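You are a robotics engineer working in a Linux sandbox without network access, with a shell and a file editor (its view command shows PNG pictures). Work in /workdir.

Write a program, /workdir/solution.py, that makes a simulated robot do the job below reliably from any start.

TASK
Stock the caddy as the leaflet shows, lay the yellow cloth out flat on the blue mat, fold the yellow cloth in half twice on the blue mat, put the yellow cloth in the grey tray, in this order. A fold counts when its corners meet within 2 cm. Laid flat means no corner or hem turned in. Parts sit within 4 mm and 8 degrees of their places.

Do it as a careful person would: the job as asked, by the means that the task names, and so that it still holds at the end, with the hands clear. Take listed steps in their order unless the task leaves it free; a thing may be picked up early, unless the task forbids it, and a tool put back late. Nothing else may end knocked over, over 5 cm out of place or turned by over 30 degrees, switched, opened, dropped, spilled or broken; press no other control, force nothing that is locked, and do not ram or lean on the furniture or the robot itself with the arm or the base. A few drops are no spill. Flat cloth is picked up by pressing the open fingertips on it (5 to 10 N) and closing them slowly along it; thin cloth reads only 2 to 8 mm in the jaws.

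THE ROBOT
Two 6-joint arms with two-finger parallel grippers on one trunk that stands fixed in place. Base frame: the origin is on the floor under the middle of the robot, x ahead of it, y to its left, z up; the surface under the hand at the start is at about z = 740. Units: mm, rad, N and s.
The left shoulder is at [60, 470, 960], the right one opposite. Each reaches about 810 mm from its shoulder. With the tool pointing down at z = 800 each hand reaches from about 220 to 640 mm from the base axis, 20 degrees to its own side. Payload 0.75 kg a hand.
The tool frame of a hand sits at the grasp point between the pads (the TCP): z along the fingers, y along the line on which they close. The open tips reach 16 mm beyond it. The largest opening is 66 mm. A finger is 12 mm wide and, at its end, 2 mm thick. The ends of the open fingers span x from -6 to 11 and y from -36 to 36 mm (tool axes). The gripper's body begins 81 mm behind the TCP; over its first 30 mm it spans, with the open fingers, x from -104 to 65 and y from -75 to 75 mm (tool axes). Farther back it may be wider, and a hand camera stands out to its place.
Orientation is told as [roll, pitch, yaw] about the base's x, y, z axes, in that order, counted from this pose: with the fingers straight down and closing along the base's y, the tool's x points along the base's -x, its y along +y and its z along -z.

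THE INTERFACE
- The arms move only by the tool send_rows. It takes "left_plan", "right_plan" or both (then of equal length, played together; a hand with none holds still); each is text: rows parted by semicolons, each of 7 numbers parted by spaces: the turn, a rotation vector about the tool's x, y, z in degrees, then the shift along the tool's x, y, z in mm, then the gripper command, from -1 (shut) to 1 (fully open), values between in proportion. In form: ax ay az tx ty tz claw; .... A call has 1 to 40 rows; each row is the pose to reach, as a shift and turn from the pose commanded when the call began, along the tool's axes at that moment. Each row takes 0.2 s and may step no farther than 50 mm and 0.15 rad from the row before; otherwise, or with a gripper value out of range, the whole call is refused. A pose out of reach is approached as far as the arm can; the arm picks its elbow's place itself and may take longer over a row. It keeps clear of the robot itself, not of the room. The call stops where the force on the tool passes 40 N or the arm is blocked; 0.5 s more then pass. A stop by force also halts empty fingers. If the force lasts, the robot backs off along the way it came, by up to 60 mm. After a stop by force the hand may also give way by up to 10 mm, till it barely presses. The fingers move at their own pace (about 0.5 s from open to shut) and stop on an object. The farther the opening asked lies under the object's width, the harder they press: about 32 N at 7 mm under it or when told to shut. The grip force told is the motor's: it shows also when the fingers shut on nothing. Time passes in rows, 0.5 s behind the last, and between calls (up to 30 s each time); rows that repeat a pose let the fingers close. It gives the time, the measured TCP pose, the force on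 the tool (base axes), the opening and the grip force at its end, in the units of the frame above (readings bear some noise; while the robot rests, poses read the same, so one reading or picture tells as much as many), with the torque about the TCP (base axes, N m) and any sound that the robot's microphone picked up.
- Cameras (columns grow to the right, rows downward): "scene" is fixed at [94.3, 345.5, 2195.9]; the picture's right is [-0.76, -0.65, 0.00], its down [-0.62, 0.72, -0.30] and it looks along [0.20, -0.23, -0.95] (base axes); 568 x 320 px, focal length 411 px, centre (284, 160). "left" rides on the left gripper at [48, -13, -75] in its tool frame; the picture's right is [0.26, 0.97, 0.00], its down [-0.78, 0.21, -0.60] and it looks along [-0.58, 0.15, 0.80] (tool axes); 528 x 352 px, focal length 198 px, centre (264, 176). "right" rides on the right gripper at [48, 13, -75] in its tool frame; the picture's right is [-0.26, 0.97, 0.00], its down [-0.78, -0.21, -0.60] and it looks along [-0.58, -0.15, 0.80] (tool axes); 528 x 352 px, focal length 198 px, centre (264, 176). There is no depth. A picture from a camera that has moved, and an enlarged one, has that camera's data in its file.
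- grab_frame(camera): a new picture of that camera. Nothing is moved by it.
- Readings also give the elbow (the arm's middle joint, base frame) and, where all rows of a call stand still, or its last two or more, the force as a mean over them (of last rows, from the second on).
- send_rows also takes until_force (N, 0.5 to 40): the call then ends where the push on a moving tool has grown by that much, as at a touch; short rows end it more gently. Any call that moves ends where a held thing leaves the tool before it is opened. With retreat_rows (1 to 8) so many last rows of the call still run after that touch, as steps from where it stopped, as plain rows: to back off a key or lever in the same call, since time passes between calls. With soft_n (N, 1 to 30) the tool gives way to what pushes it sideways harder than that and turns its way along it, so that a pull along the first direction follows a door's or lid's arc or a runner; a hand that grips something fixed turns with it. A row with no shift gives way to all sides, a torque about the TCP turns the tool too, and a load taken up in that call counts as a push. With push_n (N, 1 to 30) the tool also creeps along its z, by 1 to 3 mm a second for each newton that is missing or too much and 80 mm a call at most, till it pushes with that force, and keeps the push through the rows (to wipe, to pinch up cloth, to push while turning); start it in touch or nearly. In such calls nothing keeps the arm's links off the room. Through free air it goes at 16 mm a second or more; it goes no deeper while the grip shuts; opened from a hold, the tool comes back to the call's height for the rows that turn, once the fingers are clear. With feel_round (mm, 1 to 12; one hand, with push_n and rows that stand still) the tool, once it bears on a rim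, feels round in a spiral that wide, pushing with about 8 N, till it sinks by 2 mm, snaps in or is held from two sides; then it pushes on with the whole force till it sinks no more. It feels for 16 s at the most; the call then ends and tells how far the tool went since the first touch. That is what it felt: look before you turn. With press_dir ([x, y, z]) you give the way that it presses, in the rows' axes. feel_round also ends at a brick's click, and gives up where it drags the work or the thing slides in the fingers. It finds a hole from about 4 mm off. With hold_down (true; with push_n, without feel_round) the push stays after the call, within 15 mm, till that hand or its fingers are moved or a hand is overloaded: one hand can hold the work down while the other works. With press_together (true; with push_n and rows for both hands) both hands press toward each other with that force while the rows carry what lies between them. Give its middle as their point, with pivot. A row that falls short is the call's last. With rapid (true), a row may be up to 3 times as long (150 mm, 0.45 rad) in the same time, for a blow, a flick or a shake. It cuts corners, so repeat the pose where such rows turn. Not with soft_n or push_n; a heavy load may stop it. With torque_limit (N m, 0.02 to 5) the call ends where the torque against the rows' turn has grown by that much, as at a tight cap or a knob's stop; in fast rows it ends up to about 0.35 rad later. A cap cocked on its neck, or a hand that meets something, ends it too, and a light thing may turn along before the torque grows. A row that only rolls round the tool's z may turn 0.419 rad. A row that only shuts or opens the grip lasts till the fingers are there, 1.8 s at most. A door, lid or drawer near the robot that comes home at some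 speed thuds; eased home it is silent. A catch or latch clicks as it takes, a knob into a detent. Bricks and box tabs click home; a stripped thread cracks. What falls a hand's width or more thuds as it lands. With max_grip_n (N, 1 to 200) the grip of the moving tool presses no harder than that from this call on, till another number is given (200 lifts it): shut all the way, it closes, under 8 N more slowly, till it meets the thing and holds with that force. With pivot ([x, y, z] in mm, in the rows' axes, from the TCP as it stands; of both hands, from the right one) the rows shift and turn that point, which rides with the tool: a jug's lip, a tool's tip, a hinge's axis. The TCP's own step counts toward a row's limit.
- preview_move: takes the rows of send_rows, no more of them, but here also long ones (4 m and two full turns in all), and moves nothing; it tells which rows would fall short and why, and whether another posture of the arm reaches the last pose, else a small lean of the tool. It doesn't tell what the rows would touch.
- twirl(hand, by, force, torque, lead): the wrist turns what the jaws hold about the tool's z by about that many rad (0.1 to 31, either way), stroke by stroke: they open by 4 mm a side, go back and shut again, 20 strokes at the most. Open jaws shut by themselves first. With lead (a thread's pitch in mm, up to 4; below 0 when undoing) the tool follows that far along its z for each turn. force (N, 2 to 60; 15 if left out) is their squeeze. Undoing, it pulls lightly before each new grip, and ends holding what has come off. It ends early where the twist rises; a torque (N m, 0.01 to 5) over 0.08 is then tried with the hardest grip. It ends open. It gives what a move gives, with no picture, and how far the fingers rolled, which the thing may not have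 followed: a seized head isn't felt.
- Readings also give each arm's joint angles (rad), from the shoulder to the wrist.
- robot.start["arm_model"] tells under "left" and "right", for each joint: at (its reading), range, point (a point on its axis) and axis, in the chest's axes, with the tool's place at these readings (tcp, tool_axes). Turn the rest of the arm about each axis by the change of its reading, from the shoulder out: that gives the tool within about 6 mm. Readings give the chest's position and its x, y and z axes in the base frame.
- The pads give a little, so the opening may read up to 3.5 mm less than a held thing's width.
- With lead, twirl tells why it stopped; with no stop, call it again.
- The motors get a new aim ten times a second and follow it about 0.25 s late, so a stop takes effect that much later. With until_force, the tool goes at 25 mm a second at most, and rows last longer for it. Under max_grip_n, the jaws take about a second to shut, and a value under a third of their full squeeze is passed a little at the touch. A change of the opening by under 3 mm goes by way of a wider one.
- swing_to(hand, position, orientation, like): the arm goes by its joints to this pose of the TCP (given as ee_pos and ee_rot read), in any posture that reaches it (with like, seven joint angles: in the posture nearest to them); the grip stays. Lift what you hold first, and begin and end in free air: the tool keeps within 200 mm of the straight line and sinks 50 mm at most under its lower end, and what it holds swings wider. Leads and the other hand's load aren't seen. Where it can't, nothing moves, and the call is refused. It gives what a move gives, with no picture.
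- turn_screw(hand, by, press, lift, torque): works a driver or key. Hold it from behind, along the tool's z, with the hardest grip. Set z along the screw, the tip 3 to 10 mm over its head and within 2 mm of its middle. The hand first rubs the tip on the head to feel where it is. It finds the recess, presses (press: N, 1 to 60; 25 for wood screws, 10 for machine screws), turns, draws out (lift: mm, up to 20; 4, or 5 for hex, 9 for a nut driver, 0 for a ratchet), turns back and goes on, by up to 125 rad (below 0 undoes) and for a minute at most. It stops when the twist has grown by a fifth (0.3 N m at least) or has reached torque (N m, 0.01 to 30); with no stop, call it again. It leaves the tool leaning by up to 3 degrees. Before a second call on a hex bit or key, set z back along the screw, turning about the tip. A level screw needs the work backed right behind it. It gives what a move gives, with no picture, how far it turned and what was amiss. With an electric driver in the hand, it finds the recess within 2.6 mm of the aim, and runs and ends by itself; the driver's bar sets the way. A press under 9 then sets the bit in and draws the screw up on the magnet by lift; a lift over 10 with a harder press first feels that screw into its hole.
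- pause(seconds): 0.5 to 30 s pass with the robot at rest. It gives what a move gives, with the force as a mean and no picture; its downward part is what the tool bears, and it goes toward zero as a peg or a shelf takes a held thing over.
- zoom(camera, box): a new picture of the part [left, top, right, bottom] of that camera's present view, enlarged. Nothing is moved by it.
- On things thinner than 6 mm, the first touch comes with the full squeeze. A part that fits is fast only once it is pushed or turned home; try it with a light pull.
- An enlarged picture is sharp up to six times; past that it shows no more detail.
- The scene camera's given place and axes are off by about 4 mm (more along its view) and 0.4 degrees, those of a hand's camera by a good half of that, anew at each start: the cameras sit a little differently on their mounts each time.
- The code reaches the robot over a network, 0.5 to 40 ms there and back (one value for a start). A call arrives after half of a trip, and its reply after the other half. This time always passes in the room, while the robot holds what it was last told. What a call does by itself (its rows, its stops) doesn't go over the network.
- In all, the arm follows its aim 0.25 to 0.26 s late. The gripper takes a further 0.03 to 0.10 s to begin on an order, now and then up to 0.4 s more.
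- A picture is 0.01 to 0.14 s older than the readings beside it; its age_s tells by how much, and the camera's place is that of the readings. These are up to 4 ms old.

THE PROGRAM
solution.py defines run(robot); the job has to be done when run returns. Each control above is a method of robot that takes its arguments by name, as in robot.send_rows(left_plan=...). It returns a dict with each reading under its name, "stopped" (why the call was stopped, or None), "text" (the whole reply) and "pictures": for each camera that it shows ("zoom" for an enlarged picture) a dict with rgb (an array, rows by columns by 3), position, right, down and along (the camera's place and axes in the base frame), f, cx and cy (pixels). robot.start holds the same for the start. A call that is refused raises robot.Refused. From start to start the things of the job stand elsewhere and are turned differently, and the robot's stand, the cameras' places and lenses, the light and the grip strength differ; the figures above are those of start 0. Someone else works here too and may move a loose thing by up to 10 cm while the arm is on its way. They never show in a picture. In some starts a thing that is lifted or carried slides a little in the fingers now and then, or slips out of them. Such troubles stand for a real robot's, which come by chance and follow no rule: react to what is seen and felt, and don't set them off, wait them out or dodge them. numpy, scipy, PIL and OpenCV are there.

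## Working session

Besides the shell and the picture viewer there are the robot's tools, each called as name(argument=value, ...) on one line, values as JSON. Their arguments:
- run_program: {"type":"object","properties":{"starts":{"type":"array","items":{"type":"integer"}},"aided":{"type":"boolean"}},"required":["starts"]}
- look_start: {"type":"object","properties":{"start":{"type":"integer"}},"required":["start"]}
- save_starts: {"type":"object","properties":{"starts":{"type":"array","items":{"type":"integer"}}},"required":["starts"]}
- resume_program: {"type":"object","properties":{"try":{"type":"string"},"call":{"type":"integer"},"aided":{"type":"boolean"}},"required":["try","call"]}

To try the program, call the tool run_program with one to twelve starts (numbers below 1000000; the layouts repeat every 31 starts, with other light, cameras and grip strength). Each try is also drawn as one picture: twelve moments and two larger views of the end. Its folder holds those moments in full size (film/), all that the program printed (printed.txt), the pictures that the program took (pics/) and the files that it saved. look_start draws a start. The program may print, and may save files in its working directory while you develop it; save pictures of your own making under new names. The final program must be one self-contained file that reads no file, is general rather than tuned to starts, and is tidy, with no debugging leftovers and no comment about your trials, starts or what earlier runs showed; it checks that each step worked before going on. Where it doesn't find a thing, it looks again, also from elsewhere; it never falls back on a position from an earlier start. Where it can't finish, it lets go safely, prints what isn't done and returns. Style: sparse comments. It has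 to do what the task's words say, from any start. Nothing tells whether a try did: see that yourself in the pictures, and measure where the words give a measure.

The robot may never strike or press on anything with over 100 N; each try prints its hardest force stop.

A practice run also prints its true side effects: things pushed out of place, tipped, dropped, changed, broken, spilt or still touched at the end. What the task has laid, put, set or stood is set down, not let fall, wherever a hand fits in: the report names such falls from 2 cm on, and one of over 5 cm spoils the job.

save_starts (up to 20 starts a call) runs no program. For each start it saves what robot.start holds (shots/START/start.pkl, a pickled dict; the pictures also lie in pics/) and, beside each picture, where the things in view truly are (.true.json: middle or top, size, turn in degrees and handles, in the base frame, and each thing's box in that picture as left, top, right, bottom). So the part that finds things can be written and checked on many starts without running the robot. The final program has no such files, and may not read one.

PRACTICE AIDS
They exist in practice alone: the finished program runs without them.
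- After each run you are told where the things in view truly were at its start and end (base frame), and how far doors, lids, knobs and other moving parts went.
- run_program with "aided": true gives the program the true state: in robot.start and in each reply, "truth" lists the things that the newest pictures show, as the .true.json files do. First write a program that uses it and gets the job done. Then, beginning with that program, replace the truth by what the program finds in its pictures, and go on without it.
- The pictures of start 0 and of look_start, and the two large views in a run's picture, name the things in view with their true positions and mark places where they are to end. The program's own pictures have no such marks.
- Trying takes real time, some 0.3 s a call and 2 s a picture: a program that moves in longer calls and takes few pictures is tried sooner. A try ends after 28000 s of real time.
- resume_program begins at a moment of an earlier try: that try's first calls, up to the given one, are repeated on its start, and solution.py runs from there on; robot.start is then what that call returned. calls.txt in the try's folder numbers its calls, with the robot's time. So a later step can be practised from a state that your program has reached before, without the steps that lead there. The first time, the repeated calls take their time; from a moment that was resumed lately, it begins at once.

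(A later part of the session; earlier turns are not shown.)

View /workdir/v/a.png

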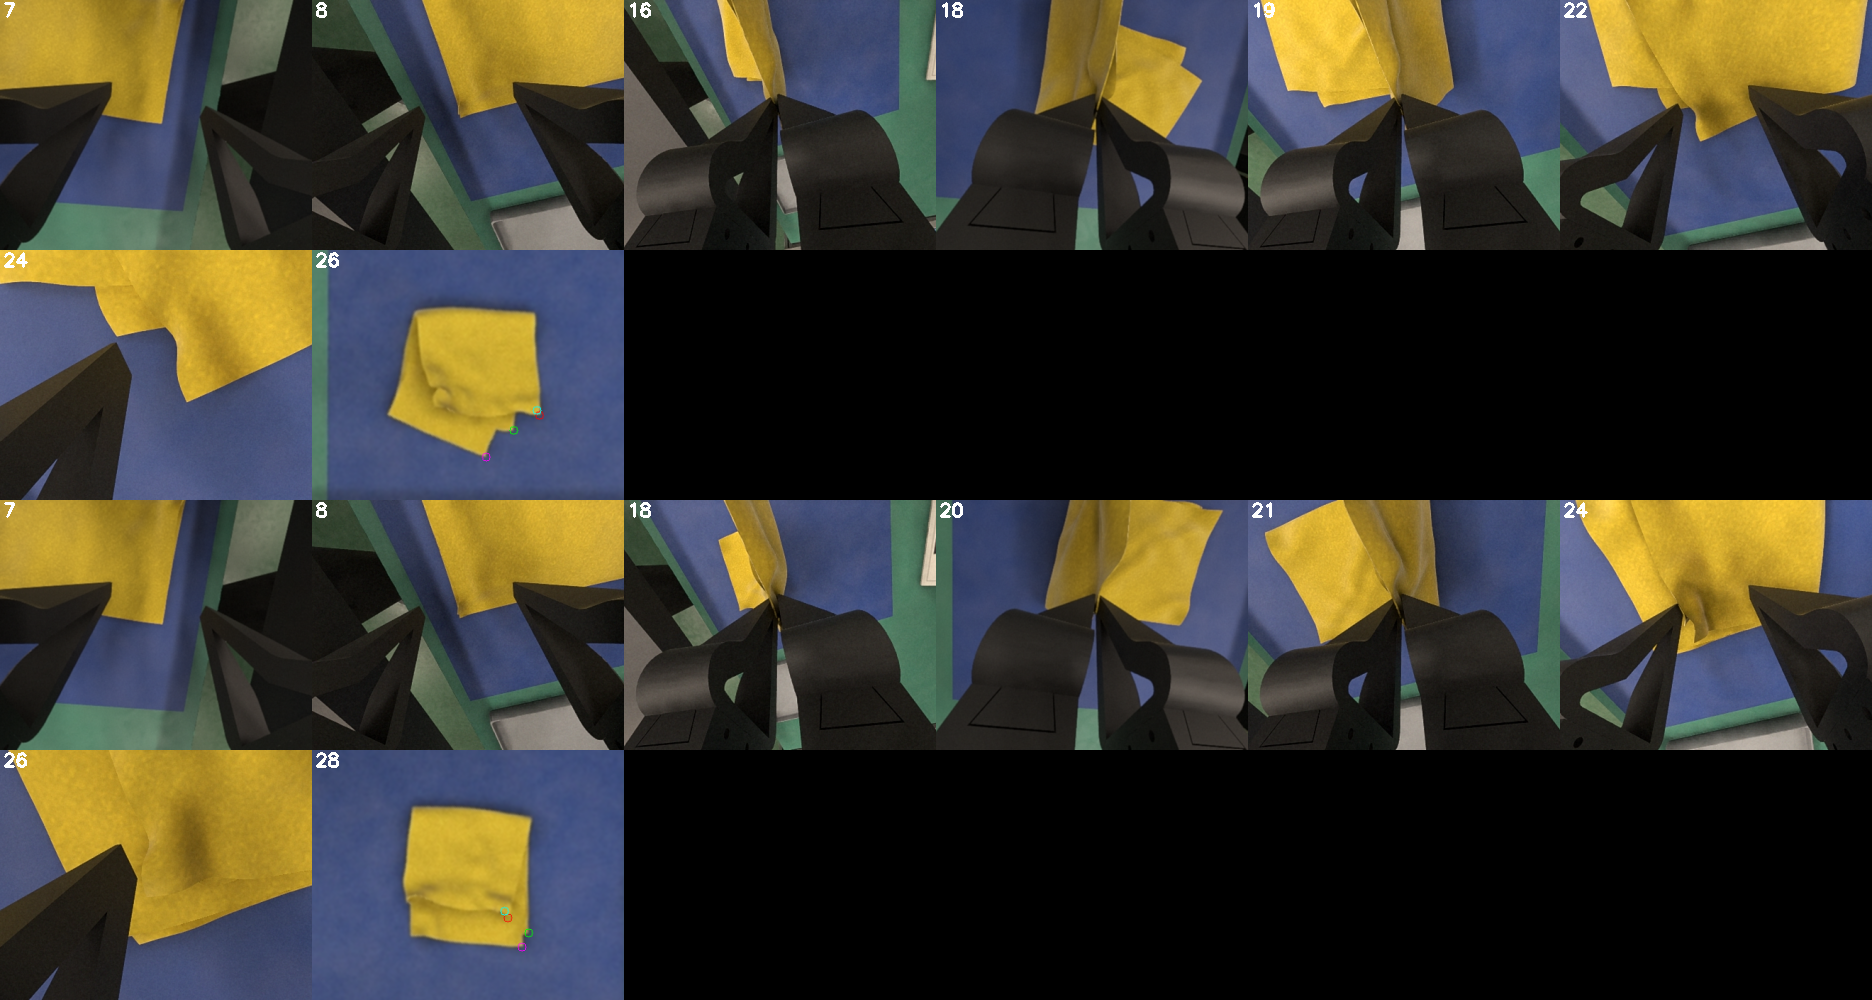

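```bash
cd /workdir && wc -l src/*.py && cat src/core.py
```

```text
   465 src/cloth.py
   386 src/core.py
    27 src/core0.py
    20 src/exp1.py
     8 src/exp10.py
     9 src/exp11.py
    50 src/exp12.py
    16 src/exp13.py
    15 src/exp14.py
    11 src/exp15.py
    20 src/exp16.py
    11 src/exp17.py
    18 src/exp2.py
     6 src/exp3.py
    17 src/exp4.py
    16 src/exp5.py
    10 src/exp6.py
    45 src/exp7.py
    23 src/exp8.py
    33 src/exp9.py
    33 src/expl.py
   174 src/fold.py
   114 src/fold_old.py
   113 src/job.py
  1962 src/keep070.py
    79 src/logger.py
   212 src/stock.py
   523 src/vision.py
  4416 total
"""Stock the cleaning caddy, then spread, fold and tray the yellow cloth."""
import functools
import itertools
import re

import cv2
import numpy as np
from scipy.spatial import cKDTree
from scipy.spatial.transform import Rotation

HANDS = ('left', 'right')
UP = np.array([0., 0., 1.])
TABLE = 740.
MAT_TOP = TABLE + 2
OPEN = 66.
TIP = 16.


class Failed(Exception):
    pass


# ---------------------------------------------------------------- geometry

def norm(v):
    return np.linalg.norm(v, axis=-1)


def unit(v):
    v = np.asarray(v, float)
    return v / (norm(v)[..., None] + 1e-12)


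def at(xy, z):
    return np.array([xy[0], xy[1], z], float)


def heading(v):
    return np.arctan2(v[1], v[0])


def toward(angle):
    return np.array([np.cos(angle), np.sin(angle)])


def perp(v):
    return np.array([-v[1], v[0]])


def wrap(angle, period=2 * np.pi):
    return (angle + period / 2) % period - period / 2


def rot(x, y=None, z=None):
    return cv2.Rodrigues(np.array(x if y is None else [x, y, z], float))[0]


def rotvec(R):
    return Rotation.from_matrix(R).as_rotvec()


def pose(p=(0, 0, 0), R=np.eye(3)):
    T = np.eye(4)
    T[:3, :3], T[:3, 3] = R, p
    return T


def nudge(x):
    return pose(x[:3], rot(x[3:6]))


def inv(T):
    return pose(-T[:3, :3].T @ T[:3, 3], T[:3, :3].T)


def apply(T, X):
    return np.asarray(X, float) @ T[:3, :3].T + T[:3, 3]


def shifted(T, d):
    return pose(T[:3, 3] + d, T[:3, :3])


def drawn_back(T, distance):
    return shifted(T, -distance * T[:3, 2])


def blend(A, B, t):
    turn = rotvec(A[:3, :3].T @ B[:3, :3])
    return pose(A[:3, 3] + t * (B[:3, 3] - A[:3, 3]), A[:3, :3] @ rot(t * turn))


def resampled(poses, count):
    places = np.arange(1, count) * (len(poses) - 1) / count
    return [blend(poses[int(t)], poses[int(t) + 1], t % 1) for t in places] + poses[-1:]


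def leaning(p, yaw, lean):
    """Tool at p, its jaws closing level and across yaw, its fingers leaning toward yaw."""
    return pose(p, rot(0, 0, yaw) @ rot(0, -lean, 0) @ DOWN)


def tips(T):
    return T[:3, 3] + TIP * T[:3, 2]


def camera_pose(picture):
    axes = np.array([picture['right'], picture['down'], picture['along']]).T
    return pose(picture['position'], Rotation.from_matrix(axes).as_matrix())


# ---------------------------------------------------------------- arms

UPPER = np.array([59.55, 0., 300.])
FORE = 300.
WRIST = 199.8
FLANGE = np.array([[0., 0., 1.], [0., 1., 0.], [-1., 0., 0.]])
DOWN = np.diag([-1., 1., -1.])
REACH = 590.
STIFFNESS = np.array([43., 265., 227., 78., 37., 10.])
FRICTION = np.array([.002, .011, .008, .001, .003, .001])


def block(low, high, counts):
    """Points through a solid between two rectangles, each given as (z, x0, x1, y0, y1)."""
    u, v, w = (g.ravel() for g in np.meshgrid(*[np.linspace(0, 1, n) for n in counts]))
    z, x0, x1, y0, y1 = np.outer(low, 1 - w) + np.outer(high, w)
    return np.c_[x0 + u * (x1 - x0), y0 + v * (y1 - y0), z]


@functools.lru_cache(None)
def hand_shape(side, gap):
    """Convex pieces of a hand in its tool frame; the first two are the fingers' ends."""
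    g, cam = gap / 2, -13 if side == 'left' else 13
    end = block((TIP, -6, 6, g, g + 2), (-45, -29, 29, g + 5, g + 27), (4, 2, 7))
    root = block((-45, -29, 29, g + 5, g + 27), (-72, -24, 24, g + 5, g + 28), (4, 2, 3))
    return [end, end * [1, -1, 1], root, root * [1, -1, 1],
            block((-72, -22, 22, -75, 75), (-97, -22, 22, -75, 75), (4, 11, 2)),
            block((-73, 22, 66, cam - 11, cam + 11), (-96, 22, 66, cam - 11, cam + 11), (4, 3, 2)),
            block((-103, -105, -28, -24, 24), (-148, -105, -28, -24, 24), (6, 4, 3)),
            block((-97, -30, 30, -28, 28), (-225, -30, 30, -32, 32), (3, 3, 6))]


class Arm:
    """Kinematics of one arm, as its motors read it and as it truly stands."""

    def __init__(self, side, model, chest):
        self.side = side
        self.shoulder = np.array(model['point'][1]) + np.round(chest)
        self.limits = np.delete(np.array(model['range']), 2, 0)
        self.error = np.zeros(21)
        self.mount = None
        self.read = self.aim = self.goal = None
        self.gap = self.opening = OPEN
        self.way = np.zeros(6)
        self.trim = np.zeros(6)

    def elbow(self, q):
        return self.shoulder + rot(0, 0, q[0]) @ rot(0, q[1], 0) @ UPPER

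    def forward(self, q):
        R = rot(0, 0, q[0]) @ rot(0, q[1], 0)
        p = self.shoulder + R @ UPPER
        R = R @ rot(0, q[2] - np.pi / 2, 0) @ rot(q[3], 0, 0)
        p = p + R[:, 0] * FORE
        R = R @ rot(0, q[4], 0) @ rot(q[5], 0, 0)
        return pose(p + R[:, 0] * WRIST, R @ FLANGE)

    def joints(self, T):
        w = T[:3, 3] - WRIST * T[:3, 2] - self.shoulder
        upper = norm(UPPER)
        d = np.clip(norm(w), 50, upper + FORE - 1)
        slope = np.arctan2(norm(w[:2]), w[2])
        a = slope - np.arccos((upper ** 2 + d * d - FORE ** 2) / (2 * upper * d))
        b = slope + np.arccos((FORE ** 2 + d * d - upper ** 2) / (2 * FORE * d))
        a -= np.arctan2(UPPER[0], UPPER[2])
        M = (rot(0, 0, heading(w)) @ rot(0, b - np.pi / 2, 0)).T @ T[:3, :3] @ FLANGE.T
        return np.array([heading(w), a, b - a, np.arctan2(M[1, 0], -M[2, 0]),
                         np.arccos(np.clip(M[0, 0], -1, 1)), np.arctan2(M[0, 1], M[0, 2])])

    def reaches(self, T, spare=0.):
        q = self.joints(T)
        return (norm(T[:3, 3] - WRIST * T[:3, 2] - self.shoulder) < REACH + 3 - spare
                and q[4] > .15 and abs(q[3]) < 1.9
                and (q > self.limits[:, 0] + .15).all() and (q < self.limits[:, 1] - .15).all())

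    def true_pose(self, q, error=None):
        e = self.error if error is None else error
        base = pose(self.shoulder) @ nudge(e[6:12]) @ pose(-self.shoulder)
        bend = e[12:15] * np.sin([q[1] + .2, q[1] + q[2], q[1] + q[2] + q[4]])
        return base @ self.forward(q + e[:6] + [0, bend[0], bend[1], 0, bend[2], 0])

    def camera_on_tool(self, error=None):
        e = self.error if error is None else error
        return self.mount @ nudge(e[15:21])

    def joints_for(self, T):
        guess = T
        for _ in range(4):
            q = self.joints(guess)
            guess = self.forward(q) @ inv(self.true_pose(q)) @ T
        return self.joints(guess)

    @property
    def q(self):
        return self.joints(self.read)

    @property
    def tool(self):
        return self.true_pose(self.q)

    def shape(self, T, gap, links=4):
        """Convex pieces of the hand and of so many links behind it, in the base frame."""
        q = self.joints(T)
        pieces = [apply(T, piece) for piece in hand_shape(self.side, round(gap))]
        chain = [T[:3, 3] - WRIST * T[:3, 2], self.elbow(q),
                 self.shoulder + rot(0, 0, q[0]) @ rot(0, q[1], 0) @ (UPPER * UP),
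                 self.shoulder, at(self.shoulder, TABLE + 60)]
        for a, b, r in zip(chain, chain[1:], (32, 45, 35, 75)[:links]):
            along, across = unit(b - a), at(perp(toward(q[0])), 0)
            frame = pose(a, np.c_[np.cross(across, along), across, along])
            pieces.append(apply(frame, block((-20, -r, r, -r - 14, r + 14),
                                             (norm(b - a) + 20, -r, r, -r - 14, r + 14), (2, 3, 7))))
        return pieces

    def lead(self, q, way):
        """How far the motors must aim past q to beat gravity and friction."""
        out = np.sin(q[1] + .2)
        sag = np.array([0, -.007 - .016 * out, -.008 * np.sin(q[1] + q[2]), 0, 0, 0])
        return sag + way * FRICTION * [1, .5 + out, 1, 1, 1, 1] + self.trim

    def bend_for(self, q, force):
        """How far the motors must aim past q for the fingertips to press down with this force."""
        rise = np.array([tips(self.forward(q + d))[2] for d in np.eye(6) * 1e-3]) - tips(self.forward(q))[2]
        return -force * rise / STIFFNESS

    @property
    def grips(self):
        return self.gap > self.opening + .5

    def bearing(self, p):
        return heading(np.asarray(p)[:2] - self.shoulder[:2])

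    def pointing(self, p, yaw=None, lean=0., length=WRIST):
        """Tool at p, fingers down, leaning outward by at least `lean` and as far as reach needs."""
        b = self.bearing(p)
        R = rot(0, 0, b if yaw is None else yaw) @ DOWN
        axis = at(-perp(toward(b)), 0)
        while lean < 1.2 and norm(p - length * (rot(lean * axis) @ R)[:, 2] - self.shoulder) > REACH:
            lean += .01
        return pose(p, rot(lean * axis) @ R)

    def tips_at(self, p, yaw=None, lean=0.):
        """As pointing, for the point between the fingertips."""
        T = self.pointing(p, yaw, lean, WRIST + TIP)
        return shifted(T, -TIP * T[:3, 2])

    def route(self, A, B):
        """A straight way from A to B on which the wrist stays within its range."""
        qa, qb = self.joints(A), self.joints(B)
        n = int(max(norm(B[:3, 3] - A[:3, 3]) / 40, abs(qb - qa).max() / .22)) + 1
        return [self.within_reach(pose(blend(A, B, t)[:3, 3], self.forward(qa + t * (qb - qa))[:3, :3]))
                for t in np.arange(1, n) / n] + [B]

    def within_reach(self, T):
        w = T[:3, 3] - WRIST * T[:3, 2] - self.shoulder
        return shifted(T, -unit(w * [1, 1, 0]) * max(0, norm(w) - REACH))


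class Body:
    """The robot's controls in terms of true tool poses."""

    def __init__(self, robot):
        self.robot = robot
        start = robot.start
        self.arms = {h: Arm(h, start['arm_model'][h], start['chest position']) for h in HANDS}
        self.left, self.right = self.arms['left'], self.arms['right']
        self.take(start)
        for arm in self.arms.values():
            arm.aim = arm.goal = arm.read
            arm.mount = inv(arm.read) @ camera_pose(start['pictures'][arm.side])

    def take(self, reply):
        self.reply = reply
        for h, arm in self.arms.items():
            R = Rotation.from_euler('xyz', reply[h + '_ee_rot']).as_matrix() @ DOWN
            arm.read = pose(reply[h + '_ee_pos'], R)
            arm.gap = reply[h + '_finger_gap']
            arm.force = np.array(reply.get(h + '_mean force', reply[h + '_contact_force']))

    def swing(self, arm, T):
        q = arm.joints_for(T)
        arm.way = np.sign(q - arm.q)
        arm.trim[:] = 0
        aim = arm.forward(q + arm.lead(q, arm.way))
        sign = -1 if arm.side == 'left' else 1
        self.take(self.robot.swing_to(
            hand=arm.side, position=aim[:3, 3].tolist(),
            orientation=Rotation.from_matrix(aim[:3, :3] @ DOWN).as_euler('xyz').tolist(),
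            like=np.insert(q * [sign, 1, 1, sign, 1, sign], 2, 0).tolist()))
        arm.aim, arm.goal = aim, T

    def play(self, rows):
        """rows: for each arm a list of (aimed pose, opening). True if all of them ran."""
        gripping = [arm for arm in rows if arm.grips and rows[arm][-1][1] <= arm.opening]
        while all(rows.values()):
            rows, plans = self.within_limits(rows), {}
            for arm, steps in rows.items():
                lines = []
                for T, opening in steps[:40]:
                    D = inv(arm.aim) @ T
                    numbers = [*np.degrees(rotvec(D[:3, :3])), *D[:3, 3], 2 * opening / OPEN - 1]
                    lines.append(' '.join('%.3f' % v for v in numbers))
                plans[arm.side + '_plan'] = '; '.join(lines)
            self.take(self.robot.send_rows(**plans))
            slip = re.search(r'row (\d+).*left the tool', self.reply['stopped'] or '')
            done = int(slip[1]) if slip else 40
            for arm, steps in rows.items():
                arm.aim, arm.opening = steps[:done][-1]
            if self.reply['stopped'] or 'out of reach' in self.reply['text']:
                for arm in rows:
                    arm.aim = arm.read
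                if not (slip and all(arm.grips for arm in gripping)):
                    for arm in rows:
                        arm.goal = arm.tool
                    return False
            rows = {arm: steps[done:] for arm, steps in rows.items()}
        return True

    def follow(self, paths, speed=150., opening=None, rest=0):
        """Lead the arms together through their lists of poses."""
        count = max(len(path) for path in paths.values())
        paths = {arm: resampled([arm.goal, *path], count) for arm, path in paths.items()}
        rows = {arm: [] for arm in paths}
        last = {arm: (arm.goal, arm.q) for arm in paths}
        for k in range(count):
            moves = [inv(last[arm][0]) @ path[k] for arm, path in paths.items()]
            n = max(max(norm(D[:3, 3]) / (.2 * speed), norm(rotvec(D[:3, :3])) / .12) for D in moves)
            n = max(1, int(np.ceil(n)))
            for arm, path in paths.items():
                begin, before = last[arm]
                for i in range(1, n + 1):
                    q = arm.joints_for(blend(begin, path[k], i / n))
                    arm.way = np.clip(arm.way + (q - before) / .003, -1, 1)
                    rows[arm].append(arm.forward(q + arm.lead(q, arm.way)))
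                    before = q
                last[arm] = path[k], before
        for arm, aims in rows.items():
            arm.goal = paths[arm][-1]
            rows[arm] = [(T, arm.opening if opening is None else opening) for T in aims + aims[-1:] * rest]
        return self.play(rows)

    @staticmethod
    def within_limits(rows):
        fine = {arm: [(arm.aim, arm.opening)] for arm in rows}
        for row in zip(*rows.values()):
            steps = [inv(fine[arm][-1][0]) @ T for arm, (T, _) in zip(rows, row)]
            n = 1 + int(max(max(norm(D[:3, 3]) / 49, norm(rotvec(D[:3, :3])) / .145) for D in steps))
            for arm, (T, opening) in zip(rows, row):
                begin = fine[arm][-1][0]
                fine[arm] += [(blend(begin, T, i / n), opening) for i in range(1, n + 1)]
        return {arm: steps[1:] for arm, steps in fine.items()}

    def move(self, arm, *poses, **options):
        return self.follow({arm: poses}, **options)

    def correct(self, *arms, share=1.):
        """From now on, make up for what these arms, free in the air, miss their goals by."""
        for arm in arms:
            arm.trim = np.clip(arm.trim + share * (arm.joints_for(arm.goal) - arm.q), -.04, .04)

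    def jaws(self, arms, opening, steps=1, sink=0.):
        """Open or shut in even steps; rows that also move the hand keep an even pace."""
        shares = np.arange(1, steps + 1) / steps
        return self.play({arm: [(shifted(arm.aim, -sink * t * UP), arm.opening + t * (opening - arm.opening))
                                for t in [*shares, 1]] for arm in arms})

    def press(self, slides, stages):
        """At their goals, bear down through these stages of (force, opening), a row each, sliding by so much."""
        rows = {arm: [] for arm in slides}
        for arm, slide in slides.items():
            for (force, opening), t in zip(stages, np.linspace(0, 1, len(stages))):
                q = arm.joints_for(shifted(arm.goal, t * slide))
                rows[arm].append((arm.forward(q + arm.lead(q, arm.way) + arm.bend_for(q, force)), opening))
            arm.goal = shifted(arm.goal, slide)
        return self.play({arm: steps + steps[-1:] for arm, steps in rows.items()})
```

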